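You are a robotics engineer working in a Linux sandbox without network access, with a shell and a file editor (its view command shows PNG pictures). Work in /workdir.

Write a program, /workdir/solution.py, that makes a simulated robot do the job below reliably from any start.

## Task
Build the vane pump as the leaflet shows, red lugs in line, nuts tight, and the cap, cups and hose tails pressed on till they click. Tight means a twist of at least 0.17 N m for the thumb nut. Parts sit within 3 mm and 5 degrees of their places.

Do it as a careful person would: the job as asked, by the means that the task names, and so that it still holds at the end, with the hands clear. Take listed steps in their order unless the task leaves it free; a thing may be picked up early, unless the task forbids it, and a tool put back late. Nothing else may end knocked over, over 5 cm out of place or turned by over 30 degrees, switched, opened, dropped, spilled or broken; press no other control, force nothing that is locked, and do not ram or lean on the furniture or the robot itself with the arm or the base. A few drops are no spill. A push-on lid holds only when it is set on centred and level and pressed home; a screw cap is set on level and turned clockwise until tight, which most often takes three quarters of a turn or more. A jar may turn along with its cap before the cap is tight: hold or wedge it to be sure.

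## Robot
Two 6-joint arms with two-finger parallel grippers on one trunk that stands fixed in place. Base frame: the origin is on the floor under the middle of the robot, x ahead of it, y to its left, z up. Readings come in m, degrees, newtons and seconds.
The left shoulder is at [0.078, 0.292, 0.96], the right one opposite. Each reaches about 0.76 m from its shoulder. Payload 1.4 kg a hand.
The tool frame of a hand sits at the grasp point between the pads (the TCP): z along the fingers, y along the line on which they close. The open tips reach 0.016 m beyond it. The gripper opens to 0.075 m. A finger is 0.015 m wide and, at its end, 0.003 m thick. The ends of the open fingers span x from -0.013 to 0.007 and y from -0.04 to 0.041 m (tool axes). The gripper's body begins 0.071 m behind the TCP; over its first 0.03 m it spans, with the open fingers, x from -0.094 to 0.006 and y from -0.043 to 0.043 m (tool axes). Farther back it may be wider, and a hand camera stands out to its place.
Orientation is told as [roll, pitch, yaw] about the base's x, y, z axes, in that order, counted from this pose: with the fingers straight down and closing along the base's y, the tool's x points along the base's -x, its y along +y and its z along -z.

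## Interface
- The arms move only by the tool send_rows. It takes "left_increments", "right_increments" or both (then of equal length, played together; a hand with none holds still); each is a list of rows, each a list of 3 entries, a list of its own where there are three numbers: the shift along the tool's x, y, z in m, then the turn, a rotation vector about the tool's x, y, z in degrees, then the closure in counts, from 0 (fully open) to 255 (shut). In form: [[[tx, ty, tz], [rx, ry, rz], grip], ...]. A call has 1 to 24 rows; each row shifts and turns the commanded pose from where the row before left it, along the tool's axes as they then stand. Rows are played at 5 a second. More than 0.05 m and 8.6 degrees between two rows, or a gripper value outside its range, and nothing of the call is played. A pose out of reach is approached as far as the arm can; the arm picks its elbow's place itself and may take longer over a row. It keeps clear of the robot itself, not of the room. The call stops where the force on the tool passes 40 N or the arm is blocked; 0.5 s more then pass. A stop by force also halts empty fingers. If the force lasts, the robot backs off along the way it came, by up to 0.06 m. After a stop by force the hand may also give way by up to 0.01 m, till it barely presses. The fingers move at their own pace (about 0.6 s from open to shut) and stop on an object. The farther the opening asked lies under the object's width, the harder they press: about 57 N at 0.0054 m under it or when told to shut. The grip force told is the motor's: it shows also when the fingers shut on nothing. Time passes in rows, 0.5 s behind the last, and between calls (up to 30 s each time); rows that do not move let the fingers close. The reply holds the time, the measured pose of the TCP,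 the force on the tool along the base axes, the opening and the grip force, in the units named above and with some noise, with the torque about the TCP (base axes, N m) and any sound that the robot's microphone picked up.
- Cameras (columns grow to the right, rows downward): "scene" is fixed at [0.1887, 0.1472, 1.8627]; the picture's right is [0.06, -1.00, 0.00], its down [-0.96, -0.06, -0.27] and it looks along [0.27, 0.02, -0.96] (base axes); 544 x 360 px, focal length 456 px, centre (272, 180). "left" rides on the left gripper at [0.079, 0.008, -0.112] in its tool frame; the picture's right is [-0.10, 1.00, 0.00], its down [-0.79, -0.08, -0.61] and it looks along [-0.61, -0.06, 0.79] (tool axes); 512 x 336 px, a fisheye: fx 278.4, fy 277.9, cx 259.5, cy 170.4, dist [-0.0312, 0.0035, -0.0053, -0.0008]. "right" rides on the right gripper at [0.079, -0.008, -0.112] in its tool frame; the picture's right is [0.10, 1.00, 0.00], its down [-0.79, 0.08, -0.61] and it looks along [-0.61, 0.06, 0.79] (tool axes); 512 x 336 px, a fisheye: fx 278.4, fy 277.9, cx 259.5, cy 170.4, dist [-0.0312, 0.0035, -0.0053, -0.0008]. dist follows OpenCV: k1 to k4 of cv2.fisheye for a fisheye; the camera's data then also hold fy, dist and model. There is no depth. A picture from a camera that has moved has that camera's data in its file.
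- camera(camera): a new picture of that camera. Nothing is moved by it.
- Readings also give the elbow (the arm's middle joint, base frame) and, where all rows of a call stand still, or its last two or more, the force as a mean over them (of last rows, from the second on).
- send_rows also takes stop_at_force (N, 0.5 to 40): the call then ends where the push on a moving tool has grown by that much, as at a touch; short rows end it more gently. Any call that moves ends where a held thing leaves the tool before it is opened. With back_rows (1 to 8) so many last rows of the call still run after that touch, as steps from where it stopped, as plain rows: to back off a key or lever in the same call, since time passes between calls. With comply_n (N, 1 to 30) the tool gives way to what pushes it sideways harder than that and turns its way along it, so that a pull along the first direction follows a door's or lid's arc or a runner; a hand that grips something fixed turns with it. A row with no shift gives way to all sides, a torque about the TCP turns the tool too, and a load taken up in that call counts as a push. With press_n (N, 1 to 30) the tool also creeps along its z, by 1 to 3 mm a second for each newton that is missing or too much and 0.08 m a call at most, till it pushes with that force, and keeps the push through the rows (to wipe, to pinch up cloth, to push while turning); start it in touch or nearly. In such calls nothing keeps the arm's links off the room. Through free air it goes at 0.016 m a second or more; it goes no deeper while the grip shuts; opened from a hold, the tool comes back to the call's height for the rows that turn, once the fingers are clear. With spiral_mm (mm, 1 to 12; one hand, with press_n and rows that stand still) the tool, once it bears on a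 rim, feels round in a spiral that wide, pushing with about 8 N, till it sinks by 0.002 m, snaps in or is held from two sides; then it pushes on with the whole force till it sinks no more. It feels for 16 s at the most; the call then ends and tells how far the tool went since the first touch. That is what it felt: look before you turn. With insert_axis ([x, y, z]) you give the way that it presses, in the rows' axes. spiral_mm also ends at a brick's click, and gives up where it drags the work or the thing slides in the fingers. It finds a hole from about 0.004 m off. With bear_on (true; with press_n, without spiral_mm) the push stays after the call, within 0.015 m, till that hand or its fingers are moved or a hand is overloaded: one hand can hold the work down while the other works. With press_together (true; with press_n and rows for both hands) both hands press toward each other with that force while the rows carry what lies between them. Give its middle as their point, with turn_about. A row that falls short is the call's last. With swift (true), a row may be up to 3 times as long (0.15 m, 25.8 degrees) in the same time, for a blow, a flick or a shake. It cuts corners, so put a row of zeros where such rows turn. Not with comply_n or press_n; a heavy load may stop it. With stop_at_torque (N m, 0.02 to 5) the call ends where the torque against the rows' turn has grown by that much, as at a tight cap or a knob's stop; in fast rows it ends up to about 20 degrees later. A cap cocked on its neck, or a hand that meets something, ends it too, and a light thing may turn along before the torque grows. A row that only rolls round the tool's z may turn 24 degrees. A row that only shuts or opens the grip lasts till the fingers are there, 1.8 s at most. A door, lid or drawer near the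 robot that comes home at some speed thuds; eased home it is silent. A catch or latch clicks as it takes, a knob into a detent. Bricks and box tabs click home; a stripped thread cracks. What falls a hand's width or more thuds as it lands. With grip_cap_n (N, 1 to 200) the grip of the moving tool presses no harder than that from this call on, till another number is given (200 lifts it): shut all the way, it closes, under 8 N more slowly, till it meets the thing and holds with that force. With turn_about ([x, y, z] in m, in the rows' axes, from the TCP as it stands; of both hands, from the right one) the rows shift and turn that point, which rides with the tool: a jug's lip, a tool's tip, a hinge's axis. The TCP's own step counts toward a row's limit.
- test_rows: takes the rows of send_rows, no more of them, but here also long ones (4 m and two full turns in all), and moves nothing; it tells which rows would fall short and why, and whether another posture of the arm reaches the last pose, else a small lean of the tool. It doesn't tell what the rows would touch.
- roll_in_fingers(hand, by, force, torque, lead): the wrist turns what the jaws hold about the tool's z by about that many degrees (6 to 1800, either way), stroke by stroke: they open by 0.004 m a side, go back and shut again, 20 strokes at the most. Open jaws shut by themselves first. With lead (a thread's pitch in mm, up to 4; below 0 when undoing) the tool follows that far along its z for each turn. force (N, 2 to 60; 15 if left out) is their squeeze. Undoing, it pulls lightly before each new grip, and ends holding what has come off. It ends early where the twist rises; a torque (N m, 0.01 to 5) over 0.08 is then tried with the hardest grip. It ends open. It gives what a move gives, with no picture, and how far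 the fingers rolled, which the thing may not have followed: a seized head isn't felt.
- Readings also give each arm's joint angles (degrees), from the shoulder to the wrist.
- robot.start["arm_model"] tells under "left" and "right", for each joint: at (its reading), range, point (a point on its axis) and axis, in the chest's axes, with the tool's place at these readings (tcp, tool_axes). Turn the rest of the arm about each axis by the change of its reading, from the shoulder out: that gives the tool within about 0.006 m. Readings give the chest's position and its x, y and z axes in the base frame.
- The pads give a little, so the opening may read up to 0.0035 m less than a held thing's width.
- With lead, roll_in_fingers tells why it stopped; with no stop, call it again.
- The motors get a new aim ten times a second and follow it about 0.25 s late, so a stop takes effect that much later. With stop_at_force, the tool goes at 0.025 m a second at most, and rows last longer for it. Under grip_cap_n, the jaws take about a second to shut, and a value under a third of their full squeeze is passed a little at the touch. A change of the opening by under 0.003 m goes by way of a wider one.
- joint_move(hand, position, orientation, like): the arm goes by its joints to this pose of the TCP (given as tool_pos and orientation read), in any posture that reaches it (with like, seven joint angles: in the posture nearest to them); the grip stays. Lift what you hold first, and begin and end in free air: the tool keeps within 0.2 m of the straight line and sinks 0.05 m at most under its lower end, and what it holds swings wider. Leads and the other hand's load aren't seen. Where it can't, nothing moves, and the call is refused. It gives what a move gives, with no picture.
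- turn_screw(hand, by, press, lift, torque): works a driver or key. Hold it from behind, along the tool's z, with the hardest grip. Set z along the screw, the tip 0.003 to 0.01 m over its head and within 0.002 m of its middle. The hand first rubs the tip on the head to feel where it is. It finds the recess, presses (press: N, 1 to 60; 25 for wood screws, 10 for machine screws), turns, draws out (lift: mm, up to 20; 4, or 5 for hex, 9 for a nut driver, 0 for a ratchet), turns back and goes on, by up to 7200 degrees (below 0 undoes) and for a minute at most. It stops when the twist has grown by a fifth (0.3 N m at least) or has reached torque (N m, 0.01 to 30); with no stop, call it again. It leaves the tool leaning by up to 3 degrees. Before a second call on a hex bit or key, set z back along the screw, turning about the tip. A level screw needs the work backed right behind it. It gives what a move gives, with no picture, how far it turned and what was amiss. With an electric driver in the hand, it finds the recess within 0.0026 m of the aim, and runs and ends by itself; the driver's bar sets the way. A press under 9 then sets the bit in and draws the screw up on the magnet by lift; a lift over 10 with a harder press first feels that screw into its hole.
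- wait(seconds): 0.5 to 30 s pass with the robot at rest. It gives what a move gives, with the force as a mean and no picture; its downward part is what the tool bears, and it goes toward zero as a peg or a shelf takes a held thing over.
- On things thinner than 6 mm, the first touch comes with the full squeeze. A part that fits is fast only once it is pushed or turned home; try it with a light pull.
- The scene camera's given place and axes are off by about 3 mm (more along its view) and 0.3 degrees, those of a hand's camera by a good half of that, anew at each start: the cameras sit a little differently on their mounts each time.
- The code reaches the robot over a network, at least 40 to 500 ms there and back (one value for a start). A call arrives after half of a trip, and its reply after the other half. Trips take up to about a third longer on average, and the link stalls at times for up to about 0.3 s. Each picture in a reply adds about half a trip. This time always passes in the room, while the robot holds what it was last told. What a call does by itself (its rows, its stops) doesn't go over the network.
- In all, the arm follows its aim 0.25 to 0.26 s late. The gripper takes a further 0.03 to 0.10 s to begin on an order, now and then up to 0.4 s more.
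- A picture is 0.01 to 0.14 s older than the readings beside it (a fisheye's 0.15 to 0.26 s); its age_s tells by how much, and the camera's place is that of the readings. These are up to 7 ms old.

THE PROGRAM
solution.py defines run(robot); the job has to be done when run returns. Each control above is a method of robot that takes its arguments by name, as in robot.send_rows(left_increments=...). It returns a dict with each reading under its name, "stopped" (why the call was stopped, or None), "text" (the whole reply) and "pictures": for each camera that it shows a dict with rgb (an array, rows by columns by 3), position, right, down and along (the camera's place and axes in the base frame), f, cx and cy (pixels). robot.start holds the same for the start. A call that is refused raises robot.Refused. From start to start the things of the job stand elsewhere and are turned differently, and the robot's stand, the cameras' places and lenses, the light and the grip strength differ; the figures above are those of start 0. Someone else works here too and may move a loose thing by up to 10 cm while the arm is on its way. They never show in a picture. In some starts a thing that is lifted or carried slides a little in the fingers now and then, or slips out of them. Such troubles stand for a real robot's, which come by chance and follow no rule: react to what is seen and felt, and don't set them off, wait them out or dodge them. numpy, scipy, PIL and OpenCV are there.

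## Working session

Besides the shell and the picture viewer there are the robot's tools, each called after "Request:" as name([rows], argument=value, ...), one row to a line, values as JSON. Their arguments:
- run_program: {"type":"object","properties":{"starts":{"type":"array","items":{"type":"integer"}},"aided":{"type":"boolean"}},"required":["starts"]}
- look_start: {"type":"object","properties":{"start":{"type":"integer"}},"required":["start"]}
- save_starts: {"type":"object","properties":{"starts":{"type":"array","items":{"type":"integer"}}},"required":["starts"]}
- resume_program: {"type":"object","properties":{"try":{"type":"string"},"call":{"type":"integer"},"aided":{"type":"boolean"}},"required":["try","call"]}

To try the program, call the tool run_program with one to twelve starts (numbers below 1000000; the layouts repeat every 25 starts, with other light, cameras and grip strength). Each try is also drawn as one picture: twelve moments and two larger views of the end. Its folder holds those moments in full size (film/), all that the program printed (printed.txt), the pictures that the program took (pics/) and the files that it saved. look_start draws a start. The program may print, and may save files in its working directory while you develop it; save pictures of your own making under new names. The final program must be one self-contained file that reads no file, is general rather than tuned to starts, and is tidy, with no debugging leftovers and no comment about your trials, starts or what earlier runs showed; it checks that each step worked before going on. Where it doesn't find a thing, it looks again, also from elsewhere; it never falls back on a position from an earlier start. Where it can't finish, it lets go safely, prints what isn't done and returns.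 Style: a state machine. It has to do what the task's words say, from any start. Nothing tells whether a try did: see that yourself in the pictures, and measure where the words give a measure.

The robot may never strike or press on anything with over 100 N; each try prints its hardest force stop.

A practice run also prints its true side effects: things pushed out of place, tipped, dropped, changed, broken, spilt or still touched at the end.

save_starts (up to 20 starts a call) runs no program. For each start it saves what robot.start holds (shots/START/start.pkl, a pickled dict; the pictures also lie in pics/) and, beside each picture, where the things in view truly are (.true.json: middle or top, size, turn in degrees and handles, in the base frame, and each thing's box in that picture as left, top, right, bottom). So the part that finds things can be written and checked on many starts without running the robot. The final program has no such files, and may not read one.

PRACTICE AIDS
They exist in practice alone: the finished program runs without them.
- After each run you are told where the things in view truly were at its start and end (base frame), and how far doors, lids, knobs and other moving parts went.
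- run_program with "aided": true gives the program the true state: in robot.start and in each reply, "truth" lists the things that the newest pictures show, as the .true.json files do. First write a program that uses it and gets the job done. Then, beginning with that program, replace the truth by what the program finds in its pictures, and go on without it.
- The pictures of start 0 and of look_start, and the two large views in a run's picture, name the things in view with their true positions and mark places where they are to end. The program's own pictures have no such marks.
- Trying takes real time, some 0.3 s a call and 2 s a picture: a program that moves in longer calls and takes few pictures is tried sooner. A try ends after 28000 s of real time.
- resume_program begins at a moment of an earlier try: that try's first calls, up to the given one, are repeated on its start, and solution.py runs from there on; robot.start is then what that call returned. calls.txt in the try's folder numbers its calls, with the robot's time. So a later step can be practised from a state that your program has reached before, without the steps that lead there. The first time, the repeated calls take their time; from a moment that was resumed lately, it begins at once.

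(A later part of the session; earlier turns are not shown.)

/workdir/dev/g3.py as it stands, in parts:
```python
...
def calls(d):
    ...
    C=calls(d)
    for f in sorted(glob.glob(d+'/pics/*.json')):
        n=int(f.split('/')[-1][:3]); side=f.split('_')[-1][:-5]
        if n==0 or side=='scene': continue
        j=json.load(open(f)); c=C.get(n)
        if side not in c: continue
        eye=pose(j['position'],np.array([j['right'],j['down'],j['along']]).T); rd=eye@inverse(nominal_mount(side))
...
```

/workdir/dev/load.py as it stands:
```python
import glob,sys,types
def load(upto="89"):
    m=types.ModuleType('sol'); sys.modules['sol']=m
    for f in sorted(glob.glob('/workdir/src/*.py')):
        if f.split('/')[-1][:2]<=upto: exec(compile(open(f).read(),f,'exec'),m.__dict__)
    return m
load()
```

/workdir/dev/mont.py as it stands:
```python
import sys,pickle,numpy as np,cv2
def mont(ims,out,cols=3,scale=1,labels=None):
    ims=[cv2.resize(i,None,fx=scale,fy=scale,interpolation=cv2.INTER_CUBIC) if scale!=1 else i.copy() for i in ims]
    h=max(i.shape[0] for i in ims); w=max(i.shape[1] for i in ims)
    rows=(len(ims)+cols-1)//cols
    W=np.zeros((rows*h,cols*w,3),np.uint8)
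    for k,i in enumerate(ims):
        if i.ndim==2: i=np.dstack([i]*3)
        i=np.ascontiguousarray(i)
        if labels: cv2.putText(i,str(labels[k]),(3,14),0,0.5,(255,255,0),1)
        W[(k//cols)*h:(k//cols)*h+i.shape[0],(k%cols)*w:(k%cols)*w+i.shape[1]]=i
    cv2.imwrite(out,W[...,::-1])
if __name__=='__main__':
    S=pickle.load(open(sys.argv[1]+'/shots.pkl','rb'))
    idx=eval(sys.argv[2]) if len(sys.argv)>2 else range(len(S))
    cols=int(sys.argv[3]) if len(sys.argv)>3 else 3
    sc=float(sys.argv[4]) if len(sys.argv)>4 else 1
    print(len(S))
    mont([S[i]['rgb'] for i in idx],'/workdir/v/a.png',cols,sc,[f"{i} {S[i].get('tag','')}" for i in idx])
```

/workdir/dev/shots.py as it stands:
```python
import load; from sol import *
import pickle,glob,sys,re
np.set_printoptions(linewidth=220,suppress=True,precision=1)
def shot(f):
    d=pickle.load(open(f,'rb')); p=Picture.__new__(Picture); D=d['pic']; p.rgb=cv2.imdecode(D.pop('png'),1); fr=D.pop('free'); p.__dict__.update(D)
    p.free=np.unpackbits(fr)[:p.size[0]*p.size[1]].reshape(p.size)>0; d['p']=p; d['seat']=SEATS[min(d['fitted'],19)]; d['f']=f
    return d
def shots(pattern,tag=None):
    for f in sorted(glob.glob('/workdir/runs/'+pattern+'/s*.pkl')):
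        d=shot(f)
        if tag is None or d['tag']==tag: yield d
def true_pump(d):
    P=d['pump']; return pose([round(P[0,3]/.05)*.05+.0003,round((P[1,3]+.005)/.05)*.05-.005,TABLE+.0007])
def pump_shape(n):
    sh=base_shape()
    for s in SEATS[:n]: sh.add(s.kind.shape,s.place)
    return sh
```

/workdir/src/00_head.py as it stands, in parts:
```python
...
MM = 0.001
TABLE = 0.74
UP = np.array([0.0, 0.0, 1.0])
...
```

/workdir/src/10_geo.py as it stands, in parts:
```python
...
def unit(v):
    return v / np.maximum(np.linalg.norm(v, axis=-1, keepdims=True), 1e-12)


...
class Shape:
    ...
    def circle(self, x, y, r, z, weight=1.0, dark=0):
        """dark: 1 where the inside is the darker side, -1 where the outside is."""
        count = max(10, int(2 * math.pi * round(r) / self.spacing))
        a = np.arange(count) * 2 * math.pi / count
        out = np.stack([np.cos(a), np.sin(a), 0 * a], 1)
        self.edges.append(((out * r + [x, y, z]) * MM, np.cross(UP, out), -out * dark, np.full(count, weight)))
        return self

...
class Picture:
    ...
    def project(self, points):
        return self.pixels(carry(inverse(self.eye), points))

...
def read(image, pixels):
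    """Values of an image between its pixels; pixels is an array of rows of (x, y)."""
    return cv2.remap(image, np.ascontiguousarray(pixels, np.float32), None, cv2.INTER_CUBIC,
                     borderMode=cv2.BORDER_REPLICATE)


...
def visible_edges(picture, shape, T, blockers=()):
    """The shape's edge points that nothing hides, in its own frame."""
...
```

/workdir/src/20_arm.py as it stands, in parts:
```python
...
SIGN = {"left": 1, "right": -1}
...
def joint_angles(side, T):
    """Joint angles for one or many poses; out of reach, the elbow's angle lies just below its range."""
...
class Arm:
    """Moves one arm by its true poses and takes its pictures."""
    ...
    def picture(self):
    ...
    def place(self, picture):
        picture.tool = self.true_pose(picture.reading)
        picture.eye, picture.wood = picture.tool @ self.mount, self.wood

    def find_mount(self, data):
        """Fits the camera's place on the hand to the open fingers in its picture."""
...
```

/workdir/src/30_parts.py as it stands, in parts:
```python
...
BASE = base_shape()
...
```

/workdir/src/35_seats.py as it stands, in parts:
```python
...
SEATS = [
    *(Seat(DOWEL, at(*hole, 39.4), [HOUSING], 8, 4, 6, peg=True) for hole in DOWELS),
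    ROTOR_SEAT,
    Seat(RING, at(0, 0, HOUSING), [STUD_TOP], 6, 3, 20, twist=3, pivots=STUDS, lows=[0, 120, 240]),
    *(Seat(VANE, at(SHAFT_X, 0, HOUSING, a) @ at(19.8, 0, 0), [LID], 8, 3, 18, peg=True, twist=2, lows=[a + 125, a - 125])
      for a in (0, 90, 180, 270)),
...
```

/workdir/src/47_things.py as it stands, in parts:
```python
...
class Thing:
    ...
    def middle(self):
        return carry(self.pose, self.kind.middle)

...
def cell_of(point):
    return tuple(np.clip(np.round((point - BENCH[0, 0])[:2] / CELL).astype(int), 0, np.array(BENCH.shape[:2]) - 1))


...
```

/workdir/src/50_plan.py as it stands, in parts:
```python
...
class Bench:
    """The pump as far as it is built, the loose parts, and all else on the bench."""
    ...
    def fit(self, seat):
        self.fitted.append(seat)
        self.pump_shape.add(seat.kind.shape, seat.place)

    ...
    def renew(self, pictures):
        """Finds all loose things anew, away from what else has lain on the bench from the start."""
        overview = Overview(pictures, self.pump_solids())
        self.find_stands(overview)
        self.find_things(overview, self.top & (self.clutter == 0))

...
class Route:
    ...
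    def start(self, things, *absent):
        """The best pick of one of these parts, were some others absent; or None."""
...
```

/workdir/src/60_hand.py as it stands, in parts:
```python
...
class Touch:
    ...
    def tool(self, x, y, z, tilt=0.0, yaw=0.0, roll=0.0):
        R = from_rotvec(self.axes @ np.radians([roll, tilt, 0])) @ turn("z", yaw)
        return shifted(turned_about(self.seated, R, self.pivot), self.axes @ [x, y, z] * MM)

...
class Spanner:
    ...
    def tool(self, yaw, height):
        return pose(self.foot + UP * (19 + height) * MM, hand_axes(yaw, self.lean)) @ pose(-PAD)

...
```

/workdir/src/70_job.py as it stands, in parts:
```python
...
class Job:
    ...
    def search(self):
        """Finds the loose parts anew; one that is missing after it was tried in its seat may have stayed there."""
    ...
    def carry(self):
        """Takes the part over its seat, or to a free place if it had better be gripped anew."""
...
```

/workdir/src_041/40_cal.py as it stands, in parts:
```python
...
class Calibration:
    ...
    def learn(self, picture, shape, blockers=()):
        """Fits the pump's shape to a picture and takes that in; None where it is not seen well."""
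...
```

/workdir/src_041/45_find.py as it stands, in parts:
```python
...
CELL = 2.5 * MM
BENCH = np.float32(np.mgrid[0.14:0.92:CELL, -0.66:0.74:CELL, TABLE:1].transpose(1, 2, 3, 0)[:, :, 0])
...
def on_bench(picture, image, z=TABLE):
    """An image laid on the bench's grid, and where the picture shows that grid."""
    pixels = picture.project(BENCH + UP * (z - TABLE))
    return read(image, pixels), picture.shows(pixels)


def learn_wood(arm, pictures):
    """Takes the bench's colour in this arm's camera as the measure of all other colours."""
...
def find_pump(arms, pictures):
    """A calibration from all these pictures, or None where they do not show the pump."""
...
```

```bash
cd /workdir/dev; python - <<'EOF'
import re
s=open('g3.py').read()
s=s.replace("""    for f in sorted(glob.glob(d+'/pics/*.json')):
        n=int(f.split('/')[-1][:3]); side=f.split('_')[-1][:-5]
        if n==0 or side=='scene': continue
        j=json.load(open(f)); c=C.get(n)
""","""    F=sorted((f for f in glob.glob(d+'/pics/*.json') if '/000_' not in f),key=lambda f:int(f.split('/')[-1].split('_')[0])); N=[n for n in C if C[n]['name']=='camera']; assert len(F)==len(N),(len(F),len(N))
    for f,n in zip(F,N):
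        side=f.split('_')[-1][:-5]
        j=json.load(open(f)); c=C.get(n-1)
""")
open('g3.py','w').write(s)
EOF
python g3.py '045_*'
```

```text
1494 [0.2 0.5 0.7 0.8 0.9 2.1]
6.2 start26 399 [-3.3  1.1 -5.1] [0.1 0.5 0.  0.7 0.1 0.2] d_rows {'left_increments': 18} [30.5 67.3 18.8 68.6 93.8 15.4]
4.2 start48 677 [3.5 0.6 2.1] [-0.1 -0.3  0.  -0.8 -0.   0. ] d_rows {'right_increments': 8} [19.7 66.1 17.6 90.4 91.   5.3]
3.7 start26 77 [-2.4  1.8 -2.2] [ 0.1 -0.1  0.6 -0.   0.1  0. ] d_rows {'left_increments': 15} [44.8 50.9 71.5 34.9 88.3  0.7]
3.5 start32 117 [2.4 0.5 2.6] [-0.1  0.  -0.7 -0.1 -0.   0. ] d_rows {'right_increments': 9} [ 20.8  65.5  22.9  88.3  88.9 -14.7]
2.8 start48 760 [-1.3 -1.1 -2.2] [-0.1  0.2  0.2  0.2  0.  -0. ] d_rows {'right_increments': 9} [19.5 61.3 24.7 86.7 94.8 24.8]
2.8 start48 763 [ 1.7 -0.6  2.1] [-0.   0.1 -0.7  0.2  0.1  0.1] d_rows {'right_increments': 8} [-4.4 50.1 46.5 76.6 93.6 15.9]
2.8 start29 293 [-1.8  0.4 -2.1] [ 0.  -0.4  1.3 -0.4 -0.   0.1] nd_rows {'left_increments': 9} [16.1 59.9 27.  85.3 93.3 19.5]
2.7 start32 120 [-1.9 -0.2 -1.9] [-0.   0.1  0.4  0.1 -0.   0. ] d_rows {'right_increments': 8} [ -2.8  49.   44.4  78.1  87.5 -23.1]
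2.5 start32 78 [2.  0.5 1.4] [-0.1 -0.2 -0.  -0.4 -0.1 -0. ] d_rows {'right_increments': 9} [20.5 66.1 21.8 88.6 93.   4.7]
2.4 start29 212 [-1.4 -0.1 -1.9] [0.1 0.  0.3 0.  0.  0.1] nd_rows {'left_increments': 8} [ 24.4  74.4  20.9  66.6  45.9 -55.6]
2.3 start26 331 [-0.6 -0.2 -2.2] [ 0.1 -0.   0.5 -0.3  0.   0. ] nd_rows {'left_increments': 8} [ 25.9  67.2  26.7  71.6  61.9 -60.6]
2.3 start32 81 [-1.7 -0.3 -1.6] [-0.1  0.   0.3  0.1 -0.   0. ] d_rows {'right_increments': 8} [-3.1 48.3 45.6 76.7 91.4 -3.9]
2.3 start29 305 [-1.7  0.5 -1.5] [-0.  -0.5  1.3 -0.4 -0.  -0. ] nd_rows {'left_increments': 8} [ 16.7  59.9  26.7  84.8  85.2 -19. ]
2.3 start29 355 [-1.7  0.  -1.5] [ 0.  -0.3  1.  -0.3 -0.1  0.1] nd_rows {'left_increments': 9} [15.8 59.  26.8 85.5 93.2 19.6]
```

```bash
cd /workdir/dev; cat > g4.py <<'EOF'
from g3 import *
from shots import *
C=calls('/workdir/runs/045_start32')
for n,k in ((67,5),(70,6)):
    d=shot('/workdir/runs/045_start32/s%03d.pkl'%k); p=d['p']; np.set_printoptions(precision=2)
    print(joint_angles('right',C[n]['right']),joint_angles('right',p.reading),C[n]['rightq'],(p.reading-C[n]['right'])[:3,3]*1e3)
    print('eye',p.eye[:3,3]*1e3,'tool',p.tool[:3,3]*1e3,[ (t['name'],t['centre']) for t in d['truth'] if t['name'] in('dowel pin','ball bearing','blue hose tail')])
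    for t in d['truth']:
        if t['name'] in('dowel pin','ball bearing','blue hose tail'): print(t['name'],p.project(np.array(t['centre'])),t.get('box'))
# statistics: hover fit against truth
E=[]
for d in shots('045_*','hover'):
    k=d['seat'].kind; c=[t for t in d['truth'] if t['name']==k.name]
    if not c: continue
    m=carry(d['poses'][0],k.middle); t=min(c,key=lambda t:math.dist(t['centre'],m)); f=unit(np.cross(d['p'].tool[:3,1],UP)); e=(m-t['centre'])/MM
    E.append((np.r_[e@f,e@np.cross(UP,f),e[2]],k.name,d['f'][-20:],joint_angles(d['side'],d['p'].reading)))
X=np.array([e[0] for e in E]); print(len(X),np.median(X,0),np.percentile(np.abs(X),[50,80,90,95],axis=0).T)
for e in sorted(E,key=lambda e:-np.linalg.norm(e[0][:2]))[:12]: print(*e)
EOF
python g4.py
```

```text
[15.25 63.61 54.14 26.94 92.04 -0.37] [15.21 63.77 53.58 27.16 92.06 -0.36] [15.3 63.7 54.1 27.  92.1 -0.4] [1.51 0.   1.38]
eye [ 516.31 -186.37  840.57] tool [ 641.8  -144.13  801.62] [('dowel pin', [0.65, -0.142, 0.754]), ('dowel pin', [0.521, 0.031, 0.794]), ('ball bearing', [0.613, -0.144, 0.744]), ('blue hose tail', [0.706, -0.332, 0.761])]
dowel pin [266.6   81.35] None
dowel pin [573.66 145.97] None
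ball bearing [289.41  30.42] None
blue hose tail [17.89 96.42] None
[15.51 67.69 44.2  31.5  91.89 -0.56] [15.48 67.83 43.92 31.62 91.9  -0.51] [15.5 67.7 44.3 31.4 91.9 -0.5] [ 0.43 -0.18  0.06]
eye [ 530.66 -180.36  847.28] tool [ 656.49 -136.86  810.87] [('dowel pin', [0.65, -0.142, 0.754]), ('dowel pin', [0.521, 0.031, 0.794]), ('ball bearing', [0.613, -0.144, 0.744]), ('blue hose tail', [0.706, -0.332, 0.761])]
dowel pin [264.46  51.57] None
dowel pin [582.93 127.98] None
ball bearing [288.87  -5.23] None
blue hose tail [ 7.23 76.56] None
157 [ 0.07  0.43 -0.34] [[1.76 3.61 4.62 6.09]
 [1.54 2.86 3.67 4.55]
 [0.71 1.5  2.29 2.79]]
[45.7  11.15 -2.88] thumb nut 045_start47/s058.pkl [  1.22  21.28 141.06 -29.85  91.4    2.08]
[10.61  6.5   2.92] dowel pin 045_start32/s006.pkl [15.48 67.83 43.92 31.62 91.9  -0.51]
[11.58  4.38  2.32] dowel pin 045_start32/s005.pkl [15.21 63.77 53.58 27.16 92.06 -0.36]
[ 0.98  8.77 -0.12] end plate 045_start25/s044.pkl [ -9.64  75.8   31.6   55.   136.24  68.06]
[-6.51 -5.51 -0.87] dowel pin 045_start26/s006.pkl [45.82 47.22 74.69 33.65 88.93  1.81]
[-8.28  0.51  0.75] slotted rotor 045_start26/s023.pkl [-7.06 40.25 91.99 15.21 99.29 19.56]
[-7.5  -2.83 -9.14] end plate 045_start26/s058.pkl [-3.04 81.83 30.95 18.82 91.73  2.5 ]
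[ 4.05  6.38 -0.72] cylinder ring 045_start26/s028.pkl [  8.18  56.05  59.23  64.52 108.52 101.01]
[ -6.19  -3.52 -12.22] end plate 045_start26/s059.pkl [-3.67 82.08 28.44 26.04 94.01  2.45]
[-6.57  0.12  6.58] carbon vane 045_start33/s036.pkl [ 38.73  14.52 130.32  14.7   85.96  -6.41]
[-5.28 -3.63 -0.37] dowel pin 045_start26/s011.pkl [44.98 48.01 75.04 33.28 88.72  0.86]
[ 3.55  5.15 -1.77] slotted rotor 045_start29/s010.pkl [ 11.32  10.12 144.31  -2.35  63.02 -36.2 ]
```

```bash
cd /workdir
sed -n 1,421p src/10_geo.py
```

```text
# ---------------------------------------------------------------- poses

def turn(axis, degrees):
    """Rotation matrix about a named axis."""
    c, s = math.cos(math.radians(degrees)), math.sin(math.radians(degrees))
    i, j = {"x": (1, 2), "y": (2, 0), "z": (0, 1)}[axis]
    R = np.eye(3)
    R[i, i], R[i, j], R[j, i], R[j, j] = c, -s, s, c
    return R


def from_rotvec(radians):
    return cv2.Rodrigues(np.asarray(radians, float))[0]


def to_rotvec(R):
    sine = np.array([R[2, 1] - R[1, 2], R[0, 2] - R[2, 0], R[1, 0] - R[0, 1]]) / 2
    size, cosine = math.hypot(*sine), (R[0, 0] + R[1, 1] + R[2, 2] - 1) / 2
    if cosine < -0.9:
        return Rotation.from_matrix(R).as_rotvec()
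    return sine * math.atan2(size, cosine) / max(size, 1e-15)


def pose(position=(0, 0, 0), R=None):
    T = np.eye(4)
    T[:3, 3] = position
    if R is not None:
        T[:3, :3] = R
    return T


def inverse(T):
    return pose(-T[:3, :3].T @ T[:3, 3], T[:3, :3].T)


def carry(T, points):
    return np.asarray(points, float) @ T[:3, :3].T + T[:3, 3]


def shifted(T, step):
    """One or many poses, moved by a step."""
    moved = np.array(T, float)
    moved[..., :3, 3] += step
    return moved


def turned_about(T, R, point):
    return pose(point + R @ (T[:3, 3] - point), R @ T[:3, :3])


def unit(v):
    return v / np.maximum(np.linalg.norm(v, axis=-1, keepdims=True), 1e-12)


def wrap(degrees, period=360.0):
    return (degrees + period / 2) % period - period / 2


def heading(v):
    return math.degrees(math.atan2(v[1], v[0]))


def flat(degrees):
    """Level unit vector with this heading."""
    return turn("z", degrees)[:, 0]


def angle_between(a, b):
    return math.degrees(math.acos(np.clip(unit(a) @ unit(b), -1, 1)))


def swing(a, b):
    """Smallest rotation that takes direction a to direction b."""
    return from_rotvec(unit(np.cross(a, b)) * math.radians(angle_between(a, b)))


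# ---------------------------------------------------------------- shapes

class Shape:
    """Upright cylinders and prisms, given in mm, with sample points along their edges."""

    def __init__(self, spacing=2.0):
        self.spacing = spacing
        self.rounds, self.prisms, self.edges = [], [], []

    def circle(self, x, y, r, z, weight=1.0, dark=0):
        """dark: 1 where the inside is the darker side, -1 where the outside is."""
        count = max(10, int(2 * math.pi * round(r) / self.spacing))
        a = np.arange(count) * 2 * math.pi / count
        out = np.stack([np.cos(a), np.sin(a), 0 * a], 1)
        self.edges.append(((out * r + [x, y, z]) * MM, np.cross(UP, out), -out * dark, np.full(count, weight)))
        return self

    def line(self, a, b, weight=1.0, dark=(0, 0, 0)):
        a, b = np.array(a, float), np.array(b, float)
        count = max(2, int(np.linalg.norm(b - a) / self.spacing + 0.01))
        t = (np.arange(count)[:, None] + 0.5) / count
        self.edges.append(((a + t * (b - a)) * MM, np.tile(unit(b - a), (count, 1)),
                           np.tile(np.array(dark, float), (count, 1)), np.full(count, weight)))
        return self

    def outline(self, corners, z, weight=1.0, dark=0):
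        """corners run anticlockwise."""
        for a, b in zip(corners, corners[1:] + corners[:1]):
            inward = unit(np.array([a[1] - b[1], b[0] - a[0], 0.0]))
            self.line((*a, z), (*b, z), weight, inward * dark)
        return self

    def cylinder(self, x, y, r, z0, z1, top=1.0, side=1.0, foot=1.0, bore=None):
        """top, side and foot weigh its edges; bore is (x, y, r) of a hole that one can see through."""
        self.rounds.append((x * MM, y * MM, r * MM, z0 * MM, z1 * MM, side, bore and [v * MM for v in bore]))
        for z, weight in ((z1, top), (z0, foot)):
            if weight:
                self.circle(x, y, r, z, weight)
        return self

    def prism(self, corners, z0, z1, top=1.0, side=1.0, foot=1.0):
        self.prisms.append((np.array(corners, float) * MM, z0 * MM, z1 * MM))
        for z, weight in ((z1, top), (z0, foot)):
            if weight:
                self.outline(corners, z, weight)
        for corner in corners if side else ():
            self.line((*corner, z0), (*corner, z1), side)
        return self

    def add(self, other, T):
        """Joins another shape that stands upright at T."""
        def moved(*plan):
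            return carry(T, [*plan, 0])[:2]

        z, R = T[2, 3], T[:3, :3]
        self.rounds += [(*moved(x, y), r, z0 + z, z1 + z, side, bore and [*moved(*bore[:2]), bore[2]])
                        for x, y, r, z0, z1, side, bore in other.rounds]
        self.prisms += [(np.array([moved(*c) for c in corners]), z0 + z, z1 + z) for corners, z0, z1 in other.prisms]
        self.edges += [(carry(T, points), runs @ R.T, dark @ R.T, weights) for points, runs, dark, weights in other.edges]
        return self

    def samples(self, eye):
        """Edge points, their directions, darker sides and weights, with the outlines seen from eye."""
        edges = list(self.edges)
        for x, y, r, z0, z1, weight, _ in self.rounds:
            if not weight:
                continue
            distance = math.hypot(eye[0] - x, eye[1] - y)
            count = max(1, int((z1 - z0) / (self.spacing * MM) + 0.01))
            z = z0 + (np.arange(count) + 0.5) / count * (z1 - z0)
            for sign in (-1, 1):
                a = math.atan2(eye[1] - y, eye[0] - x) + sign * math.acos(min(1.0, r / max(distance, 1e-9)))
                points = np.stack([0 * z + x + r * math.cos(a), 0 * z + y + r * math.sin(a), z], 1)
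                edges.append((points, np.tile(UP, (count, 1)), np.zeros((count, 3)), np.full(count, weight)))
        return [np.concatenate(column) for column in zip(*edges)]

    def pieces(self):
        """Corner points of convex pieces that make up the solids."""
        rim = np.array([flat(a)[:2] for a in range(0, 361, 15)])
        plans = list(self.prisms)
        for x, y, r, z0, z1, _, bore in self.rounds:
            outer = rim * r + [x, y]
            if bore:
                inner = rim * bore[2] + bore[:2]
                plans += [(np.r_[outer[k:k + 2], inner[k:k + 2]], z0, z1) for k in range(len(rim) - 1)]
            else:
                plans.append((outer, z0, z1))
        for corners, z0, z1 in plans:
            yield np.c_[np.tile(corners, (2, 1)), np.repeat([z0, z1], len(corners))]

    def spans(self, start, step, grow):
        """For each solid, the range of t in which start + t * step is inside it."""
        step = np.where(np.abs(step) < 1e-9, 1e-9, step)

        def between(z0, z1):
            a, b = (z0 - grow - start[:, 2]) / step[:, 2], (z1 + grow - start[:, 2]) / step[:, 2]
            return np.minimum(a, b), np.maximum(a, b)

        def within(x, y, r):
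            ox, oy = start[:, 0] - x, start[:, 1] - y
            a = step[:, 0] ** 2 + step[:, 1] ** 2
            b = (ox * step[:, 0] + oy * step[:, 1]) / a
            square = b * b - (ox * ox + oy * oy - r * r) / a
            root = np.where(square > 0, np.sqrt(np.abs(square)), -1e6)
            return -b - root, -b + root

        for x, y, r, z0, z1, _, bore in self.rounds:
            (a, b), (c, d) = between(z0, z1), within(x, y, r + grow)
            enter, leave = np.maximum(a, c), np.minimum(b, d)
            if bore:
                c, d = within(bore[0], bore[1], bore[2] - grow)
                yield enter, np.minimum(leave, c)
                yield np.maximum(enter, d), leave
            else:
                yield enter, leave
        for corners, z0, z1 in self.prisms:
            enter, leave = between(z0, z1)
            for a, b in zip(corners, np.roll(corners, -1, 0)):
                out = unit(np.array([b[1] - a[1], a[0] - b[0]]))
                rate = step[:, :2] @ out
                t = (grow - (start[:, :2] - a) @ out) / np.where(np.abs(rate) < 1e-12, 1e-12, rate)
                enter = np.where(rate < 0, np.maximum(enter, t), enter)
                leave = np.where(rate < 0, leave, np.minimum(leave, t))
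            yield enter, leave

    def upper_side(self, T):
        """Some points well inside the outline on what faces up when the shape lies at T, in its own frame."""
        corners = carry(T, np.concatenate(list(self.pieces())))
        axes = [np.arange(a, b, MM) for a, b in zip(corners.min(0), corners.max(0))]
        start = carry(inverse(T), np.stack(np.meshgrid(axes[0], axes[1], [corners[:, 2].max()]), -1).reshape(-1, 3))
        down = np.tile(-T[2, :3], (len(start), 1))
        depth = np.min([np.where(a < b, a, np.inf) for a, b in self.spans(start, down, -1.2 * MM)], 0)
        hit = np.random.default_rng(0).permutation(np.flatnonzero(np.isfinite(depth)))[:80]
        return start[hit] + down[hit] * (depth[hit, None] - 1.2 * MM)

    def hides(self, points, eye, grow=-0.1 * MM, skip=0.0):
        """Which points lie behind this shape as seen from eye, leaving out the first skip metres."""
        step = eye - points
        first = skip / np.linalg.norm(step, axis=1)
        hidden = np.zeros(len(points), bool)
        for enter, leave in self.spans(points, step, grow):
            hidden |= np.maximum(enter, first) < np.minimum(leave, 1)
        return hidden


def rectangle(x0, x1, y0, y1):
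    return [(x0, y0), (x1, y0), (x1, y1), (x0, y1)]


# ---------------------------------------------------------------- pictures

class Picture:
    """A camera's picture; eye is the camera's pose (right, down, along) as best known."""

    def __init__(self, data):
        self.rgb = np.ascontiguousarray(data["rgb"])
        self.size = self.rgb.shape[:2]
        self.focal = np.array([data["f"], data.get("fy", data["f"])])
        self.centre = np.array([data["cx"], data["cy"]]) - 0.5
        self.dist = np.asarray(data["dist"], float) if data.get("model") == "fisheye" else None
        axes = np.stack([data["right"], data["down"], data["along"]], 1)
        self.eye = pose(data["position"], Rotation.from_matrix(axes).as_matrix())
        lit = cv2.morphologyEx((self.rgb.max(2) > 2).astype(np.uint8), cv2.MORPH_CLOSE, np.ones((9, 9)))
        self.free = cv2.erode(lit, np.ones((7, 7)), borderValue=0) > 0
        self.wood = np.zeros(3, np.float32)

    def tones(self):
        smooth = cv2.GaussianBlur(self.rgb.astype(np.float32), (0, 0), 0.6)
        return smooth @ np.float32([[0.3, 1, -1], [0.5, 0, 2], [0.2, -1, -1]])

    def hues_of(self, rgb):
        """How much bluer, greener and brighter than the bench's wood these colours are, as logarithms."""
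        return np.log(np.asarray(rgb, np.float32) + 8) @ np.float32([[-1, -0.5, 0], [0, 1, 1], [1, -0.5, 0]]) - self.wood

    def bent(self, angle):
        return angle * (1 + sum(k * angle ** (2 * i + 2) for i, k in enumerate(self.dist)))

    def pixels(self, local):
        """Pixels of points given in the camera's axes."""
        if self.dist is None:
            return self.centre + self.focal * local[..., :2] / np.maximum(local[..., 2:], 1e-6)
        r = np.maximum(np.hypot(local[..., 0], local[..., 1]), 1e-12)
        angle = np.arctan2(r, local[..., 2])
        radius = self.bent(np.minimum(angle, 1.3)) + np.maximum(angle - 1.3, 0)
        return self.centre + self.focal * local[..., :2] * (radius / r)[..., None]

    def project(self, points):
        return self.pixels(carry(inverse(self.eye), points))

    def rays(self, pixels):
        """Directions of sight through these pixels, in the base frame."""
        xy = (np.asarray(pixels, float) - self.centre) / self.focal
        r = np.maximum(np.linalg.norm(xy, axis=-1, keepdims=True), 1e-9)
        angle = np.arctan(r) if self.dist is None else r.copy()
        for _ in range(0 if self.dist is None else 8):
            angle += r - self.bent(angle)
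        return np.concatenate([xy / r * np.sin(angle), np.cos(angle)], -1) @ self.eye[:3, :3].T

    def on_level(self, pixels, z):
        rays = self.rays(pixels)
        return self.eye[:3, 3] + rays * (z - self.eye[2, 3]) / np.minimum(rays[..., 2:], -1e-3)

    def shows(self, pixels):
        x, y = np.round(pixels[..., 0]).astype(int), np.round(pixels[..., 1]).astype(int)
        inside = (x >= 0) & (y >= 0) & (x < self.size[1]) & (y < self.size[0])
        return inside & self.free[np.clip(y, 0, self.size[0] - 1), np.clip(x, 0, self.size[1] - 1)]

    def hide(self, points, margin):
        """Leaves the convex outline of these points out of all measuring."""
        hull = cv2.convexHull(np.clip(np.round(self.project(points)), -2000, 2000).astype(np.int32))
        mask = cv2.fillConvexPoly(np.zeros(self.size, np.uint8), hull, 1)
        cv2.polylines(mask, [hull], True, 1, 2 * margin + 1)
        self.free = self.free & (mask == 0)

    def edges(self, corner, size):
        """How clearly an edge runs through each pixel of a window, for eight directions of its normal."""
        pixels = np.stack(np.meshgrid(*(c + np.arange(n) for c, n in zip(corner, size))), -1)
        field, shown = edge_field(read(self.tones, pixels), 0.04), self.shows(pixels)
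        return [np.where(shown, np.clip(field @ np.float32([math.cos(a), math.sin(a)]), 0, 1) ** 3, np.float32(0.15))
                for a in np.arange(8) * math.pi / 4]


def edge_field(tones, faint):
    """Each pixel's edge as a vector of length up to one, at twice the angle of its normal."""
    gx, gy = (cv2.Sobel(tones, -1, *d) / 8 / (tones[..., :1] + 30) for d in ((1, 0), (0, 1)))
    xx, xy, yy = (gx * gx).sum(2), (gx * gy).sum(2), (gy * gy).sum(2)
    return np.stack([xx - yy, 2 * xy], -1) / (xx + yy + faint ** 2)[..., None]


def read(image, pixels):
    """Values of an image between its pixels; pixels is an array of rows of (x, y)."""
    return cv2.remap(image, np.ascontiguousarray(pixels, np.float32), None, cv2.INTER_CUBIC,
                     borderMode=cv2.BORDER_REPLICATE)


# ---------------------------------------------------------------- fitting shapes to edges

def edge_offsets(picture, pixels, normals, dark, reach):
    """Colour steps across each edge point: their offsets in pixels and their strengths."""
    s = np.arange(-reach - 1, reach + 1.01, 0.5)
    along = normals[:, ::-1] * [-1, 1]
    line = pixels[:, None] + s[:, None] * normals[:, None]
    tones = sum(read(picture.tones, line + k * along[:, None]) for k in (-1, 0, 1)) / 3
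    slope = tones[:, 2:] - tones[:, :-2]
    strength = np.where(slope[..., 0] * dark[:, None] > 0, 0, np.linalg.norm(slope, axis=2))
    a, b, c = strength[:, :-2], strength[:, 1:-1], strength[:, 2:]
    peak = (b >= a) & (b > c)
    offsets = s[2:-2] + np.where(peak, 0.25 * (a - c) / np.minimum(a - 2 * b + c, -1e-9), 0)
    return offsets, np.where(peak, b / (tones[:, 2:-2, 0] + 30), 0)


def visible_edges(picture, shape, T, blockers=()):
    """The shape's edge points that nothing hides, in its own frame."""
    eye = carry(inverse(T), picture.eye[:3, 3])
    points, runs, dark, weights = shape.samples(eye)
    keep = ~shape.hides(points, eye) & ~shape.hides(points, eye, 0.8 * MM, 8 * MM)
    for other, place in blockers:
        into = inverse(place)
        keep &= ~other.hides(carry(into @ T, points), carry(into, picture.eye[:3, 3]), 1.2 * MM)
    return points[keep], runs[keep], dark[keep], weights[keep]


def edge_pixels(picture, T, points, runs, dark):
    pixels = picture.project(carry(T, points))
    normals = unit(picture.project(carry(T, points + runs * 1e-4)) - pixels)[:, ::-1] * [1, -1]
    return pixels, normals, np.sign(((picture.project(carry(T, points + dark * 1e-4)) - pixels) * normals).sum(1))


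def best_shifts(picture, shape, T, reach, blockers=(), count=1, blur=1.0):
    """Turns of the shape about the camera that lay its edges best on the picture's: (score, pose)."""
    points, runs, dark, weights = visible_edges(picture, shape, T, blockers)
    pixels, normals, _ = edge_pixels(picture, T, points, runs, dark)
    if len(pixels) < 4:
        return [(0.0, T)]
    bins = np.round(np.arctan2(normals[:, 1], normals[:, 0]) * 8 / math.pi).astype(int) % 8
    places = np.clip(np.round(pixels).astype(int), -reach - 1, np.array(picture.size[::-1]) + reach)
    maps = picture.edges(places.min(0) - reach, np.ptp(places, axis=0) + 2 * reach + 1)
    score = np.zeros((2 * reach + 1,) * 2, np.float32)
    for (x, y), k, weight in zip(places - places.min(0), bins, weights):
        score += weight * maps[k][y:y + 2 * reach + 1, x:x + 2 * reach + 1]
    score = cv2.GaussianBlur(score, (0, 0), blur) / max(weights.sum(), 1)
    peaks = np.argwhere(score >= cv2.dilate(score, np.ones((5, 5))))
    peaks = peaks[np.argsort(-score[tuple(peaks.T)])][:count]
    middle = pixels.mean(0)
    return [(float(score[y, x]), turned_about(T, swing(picture.rays(middle), picture.rays(
        middle + [x - reach, y - reach])), picture.eye[:3, 3])) for y, x in peaks]


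def spread(turns, slides, axes=np.eye(3)):
    """Covariance of a pose from its deviations in degrees about and mm along these axes."""
    root = np.kron(np.eye(2), axes) * np.r_[turns, slides]
    return root @ root.T + 1e-8 * np.eye(6)


def twisted(T, twist, pivot):
    return shifted(turned_about(T, from_rotvec(np.radians(twist[:3])), pivot), twist[3:] * MM)


def twist_between(A, B, pivot):
    """The turn (degrees) about the pivot and the shift (mm) that take pose A to pose B."""
    D = B @ inverse(A)
    return np.r_[np.degrees(to_rotvec(D[:3, :3])), (carry(D, pivot) - pivot) / MM]


class Fit:
    """A shape's pose, fitted to a picture's edges, given an expected pose and its spread about a pivot."""

    def __init__(self, picture, shape, expected, covariance, pivot=None, start=None, blockers=(), reach=4):
        self.pivot = expected[:3, 3] if pivot is None else pivot
        self.pose = expected if start is None else start
        self.support = self.seen = self.surprise = 0.0
        prior = self.prior = self.information = np.linalg.inv(covariance)
        widths = [w for w in (8, 6, 4, 3) if w <= reach] + [2, 2, 1.5, 1.5]
        for step, width in enumerate(widths):
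            if step % 3 == 0:
                points, runs, dark, weights = visible_edges(picture, shape, self.pose, blockers)
            if len(points) < 4:
                return
            pixels, normals, darker = edge_pixels(picture, self.pose, points, runs, dark)
            offsets, strength = edge_offsets(picture, pixels, normals, darker, math.ceil(width))
            pick = (np.sqrt(np.minimum(strength, 0.2)) * np.exp(-(offsets / width) ** 2)).argmax(1)[:, None]
            offsets, strength = (np.take_along_axis(v, pick, 1)[:, 0] for v in (offsets, strength))
            shown = weights * picture.shows(pixels)
            clear = np.clip((strength - 0.015) / 0.06, 0, 1)
            rates = np.stack([((picture.project(carry(twisted(self.pose, d, self.pivot), points)) - pixels)
                               * normals).sum(1) for d in np.eye(6) * 0.01], 1) / 0.01
            away = twist_between(expected, self.pose, self.pivot)
            change = np.zeros(6)
            for _ in range(3):
                left = offsets - rates @ change
                trust = shown * clear / (1 + (left / (0.3 * width)) ** 2) / 0.8
                self.information = prior + rates.T @ (rates * trust[:, None])
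                change = np.linalg.solve(self.information, rates.T @ (trust * offsets) - prior @ away)
            self.pose = twisted(self.pose, change, self.pivot)
            self.seen = float(shown.sum())
            self.support = float((shown * clear * np.exp(-(left / 0.9) ** 2)).sum() / max(self.seen, 1))
            self.surprise = math.sqrt((away + change) @ prior @ (away + change))

    @property
    def doubt(self):
        """Covariance of the fitted pose about the pivot, allowing for errors that neighbouring edge points share."""
        return np.linalg.inv(self.prior + (self.information - self.prior) / 4)
```

```bash
cd /workdir/dev; cat > rp.py <<'EOF'
"""replay the survey (and later sweeps) of a run from its saved pictures"""
import load; from sol import *
import sol,json,glob,sys,pickle,time,os
from g3 import calls
from mont import mont
np.set_printoptions(linewidth=220,suppress=True,precision=1)
def pic(f):
    j=json.load(open(f)); j['rgb']=cv2.imread(f[:-4]+'png')[...,::-1].copy(); return j
class Fake:
    Refused=Exception
    def __init__(s,d):
        s.d=d; s.C=calls(d); F=sorted((f for f in glob.glob(d+'/pics/*.json') if '/000_' not in f),key=lambda f:int(f.split('/')[-1].split('_')[0]))
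        s.F=list(zip([n for n in s.C if s.C[n]['name']=='camera'],F)); s.k=0; s.n=0
        s.start={'stopped':None,'text':'','time':0,'pictures':{c:pic(d+'/pics/000_%s.json'%c) for c in SIGN}}
        for c in SIGN: s.start.update({c+'_orientation':[0,0,0],c+'_tool_pos':[.3,0,1],c+'_wrist_force':[0,0,0],c+'_wrist_torque':[0,0,0],c+'_gripper_width':.075,c+'_grasp_force':0})
    def seek(s,call): s.k=next(i for i,(n,f) in enumerate(s.F) if n>call)
    def next(s,arms):
        n,f=s.F[s.k]; side=f.split('_')[-1][:-5]; a=arms[side=='right']; a.width=float(re.search(side+r'_gripper_width: (\S+)',s.C[max(m for m in s.C if m<n and s.C[m]['name']!='camera')]['text'])[1])*1e3
        return a.picture()
    def camera(s,camera):
        n,f=s.F[s.k]; s.k+=1; assert camera in f,(camera,f); return {'text':'','pictures':{camera:pic(f)}}
def survey(d):
    r=Fake(d); arms=[Arm(r,c) for c in SIGN]
    for a in arms: a.find_mount(r.start['pictures'][a.side])
    P=[r.next(arms) for _ in range(12)]
    for a in arms: learn_wood(a,P)
    cal=find_pump(arms,P); end=int(re.search(r'# (CHOOSE|SEARCH).*call (\d+)',open(d+'/log.txt').read())[2])
    while r.F[r.k][0]<=end: P.append(r.next(arms)); cal.learn(P[-1],BASE)
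    for p in P: p.arm.place(p)
    return r,arms,Bench(cal,P),P
def top(pictures,things=(),stands=(),mask=None):
    num=np.zeros((*BENCH.shape[:2],3)); den=np.zeros(BENCH.shape[:2])+1e-9
    for p in pictures:
        c,sh=on_bench(p,p.rgb,TABLE+.01); w=sh/((BENCH-p.eye[:3,3])**2).sum(-1)**4; num+=c*w[...,None]; den+=w
    im=np.uint8(num/den[...,None])
    if mask is not None: im[mask]=im[mask]*.6+np.array([0,0,100])
    im=cv2.resize(im,None,fx=2,fy=2)
    for t in things: cv2.circle(im,tuple(int(v)*2 for v in cell_of(t.middle)[::-1]),int(t.kind.radius/CELL*2)+3,(0,255,0),1)
    for st,T in stands: cv2.polylines(im,[np.array([cell_of(carry(T,[a*st.half[0],b*st.half[1],0]))[::-1] for a,b in((1,1),(1,-1),(-1,-1),(-1,1))],np.int32)*2],True,(255,0,0),1)
    return im[::-1,::-1].copy()
def show(ts): return ' '.join('%s(%d,%d)r%d/%.2f'%(t.kind.name.split()[-1][:4],*(t.middle[:2]*1e3),t.rest,t.score) for t in ts)
if __name__=='__main__':
    ims=[]
    for s,call,n in eval(sys.argv[2]):
        r,arms,B,P=survey('/workdir/runs/%s_start%d'%(sys.argv[1],s)); ims.append(top(P,B.things,B.stands,(B.clutter>0)|~B.top))
        B.fitted=[]; [B.fit(x) for x in SEATS[:n]]; r.seek(call); P=[r.next(arms) for _ in range(12)]; B.renew(P); ims.append(top(P,B.things,B.stands)); print(s,len(B.things),show(B.things))
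    mont(ims,'/workdir/v/a.png',2,0.8)
EOF
python rp.py 045 '[(32,71,1),(29,247,7)]'
```

```text
32 14 ring(569,178)r0/0.85 plat(513,346)r0/0.83 roto(410,171)r0/0.75 cap(329,-258)r0/0.45 cup(455,-447)r0/0.55 filt(354,-116)r0/0.80 nut(352,67)r0/0.72 nut(380,-31)r0/0.52 nut(441,-209)r0/0.50 tail(402,-421)r0/0.53 vane(374,321)r0/0.85 vane(385,351)r0/0.78 vane(361,291)r0/0.78 vane(349,262)r0/0.77
29 12 plat(668,333)r0/0.51 cap(395,8)r0/0.61 cup(598,-257)r0/0.64 cup(719,-428)r0/0.63 bear(350,-338)r0/0.70 filt(619,-391)r0/0.73 filt(702,-119)r0/0.57 nut(403,-183)r0/0.72 nut(365,-270)r0/0.63 nut(716,-344)r1/0.42 tail(497,-471)r2/0.55 tail(454,-457)r0/0.50
```

View /workdir/v/a.png

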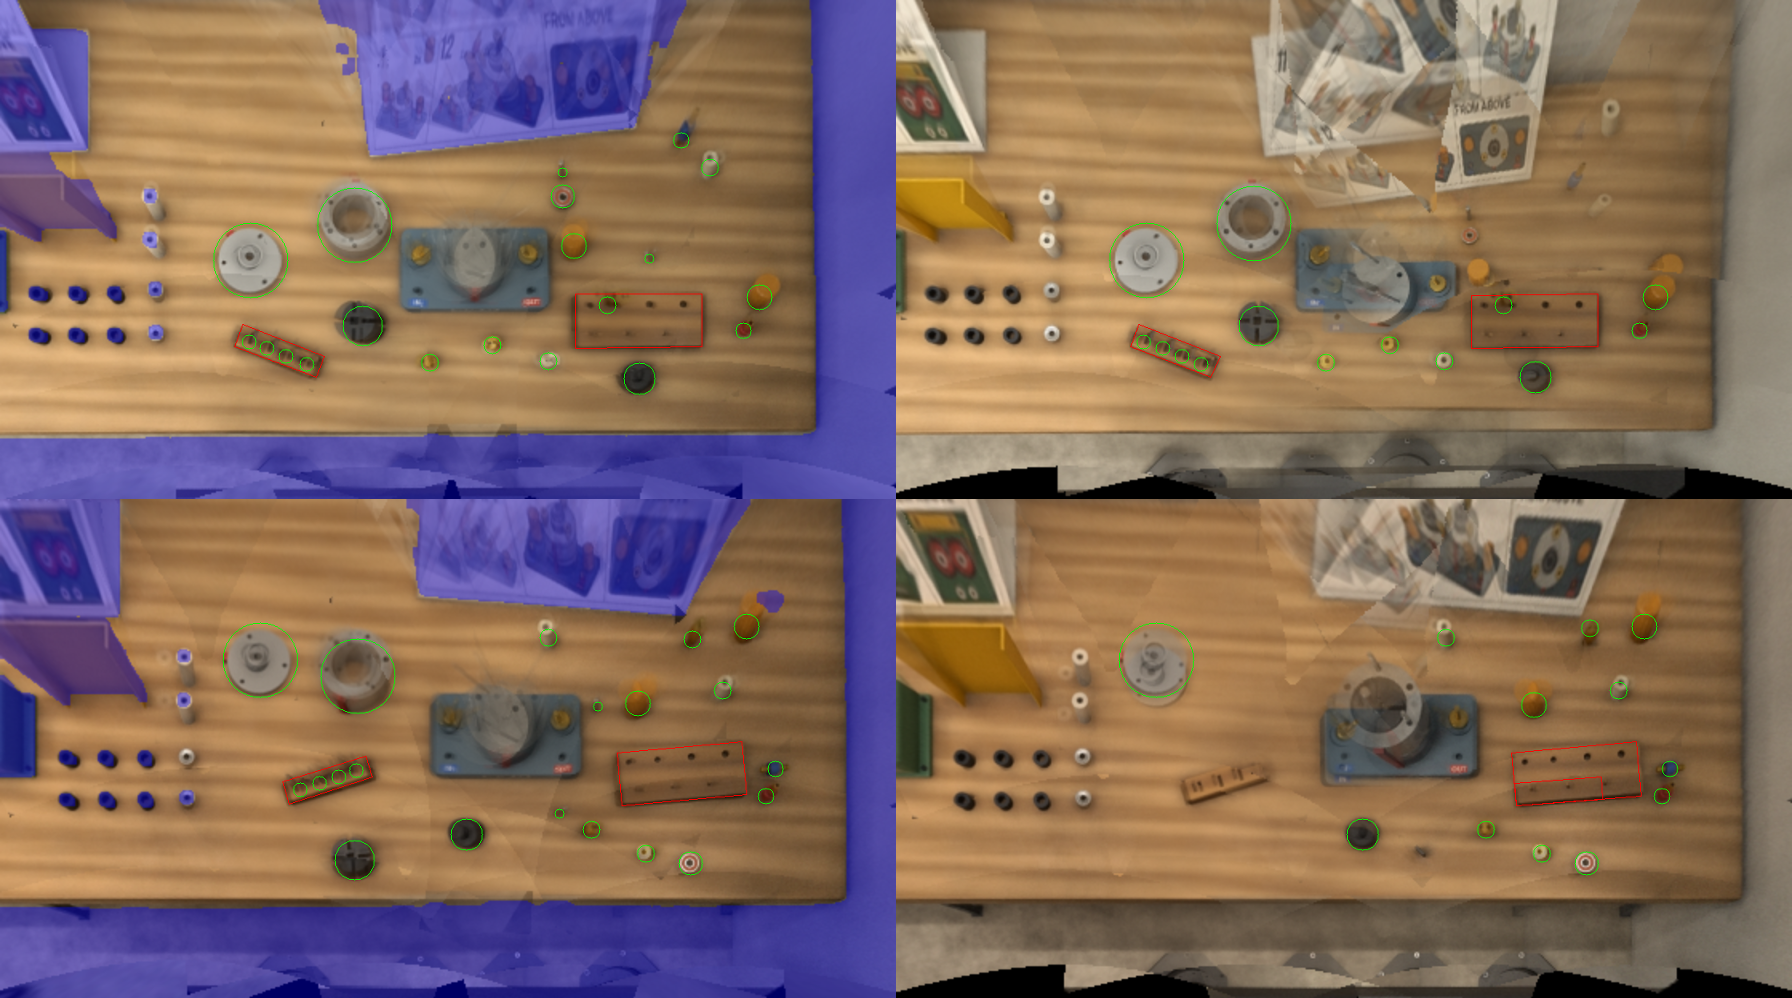

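```bash
cd /workdir/dev; cat > g5.py <<'EOF'
from rp import *
ims=[]
r,arms,B,P0=survey('/workdir/runs/045_start32'); r.seek(71); k0=r.k; P=[r.next(arms) for _ in range(12)]
for i,p in enumerate(P[:4]):
    n=r.F[k0+i][0]; c=r.C[n-1]; print(n,c['head'],c['t'],c['rightq'],joint_angles(p.arm.side,p.reading),p.reading[:3,3]*1e3,p.tool[:3,3]*1e3,json.load(open(r.F[k0+i][1]))['age_s'])
for p in P[1:4]+P0[7:10]:
    im=p.rgb.copy()
    for sh,T in [(BASE,B.pump)]+[t.solid for t in B.things]:
        for u in p.project(carry(T,visible_edges(p,sh,T)[0])): cv2.circle(im,(int(u[0]),int(u[1])),0,(0,255,0),-1)
    ims.append(im)
for p in P0[6:12]: print(joint_angles(p.arm.side,p.reading))
mont(ims,'/workdir/v/a.png',3,1.0)
EOF
python g5.py
```

```text
74 73 send_rows {'right_increments': 14} 145.8 [35.4 19.8 96.7 73.8 88.5 34. ] [35.3 19.7 96.9 73.8 88.5 34. ] [ 268.4 -116.8  923.5] [ 265.  -105.2  920.3] 0.243
76 75 send_rows {'right_increments': 9} 148.4 [27.1 42.1 59.4 82.4 91.5 26.4] [27.  42.  59.5 82.4 91.5 26.4] [ 403.2 -107.7  928.6] [400.4 -99.3 925.9] 0.239
78 77 send_rows {'right_increments': 9} 151.1 [20.5 66.1 21.8 88.6 93.   4.7] [20.5 65.8 22.  88.1 92.9  4.7] [ 508.3 -137.6  894.8] [ 505.2 -131.9  892.7] 0.245
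81 80 send_rows {'right_increments': 8} 154.6 [-3.1 48.3 45.6 76.7 91.4 -3.9] [-3.2 48.4 45.9 76.8 91.3 -3.9] [ 518.9 -332.2  932.5] [ 518.9 -331.5  931.8] 0.256
[37.  16.7 99.4 68.7 86.2 36.7]
[27.6 37.4 67.4 75.5 89.6 28. ]
[20.6 50.7 42.9 74.2 90.9  5.7]
[-3.9 44.2 55.4 68.4 89.5 -3.5]
[-4.6 25.4 85.9 68.4 90.1 -4.4]
[ -6.4   3.6 114.8  67.6  90.7  -6.3]
```

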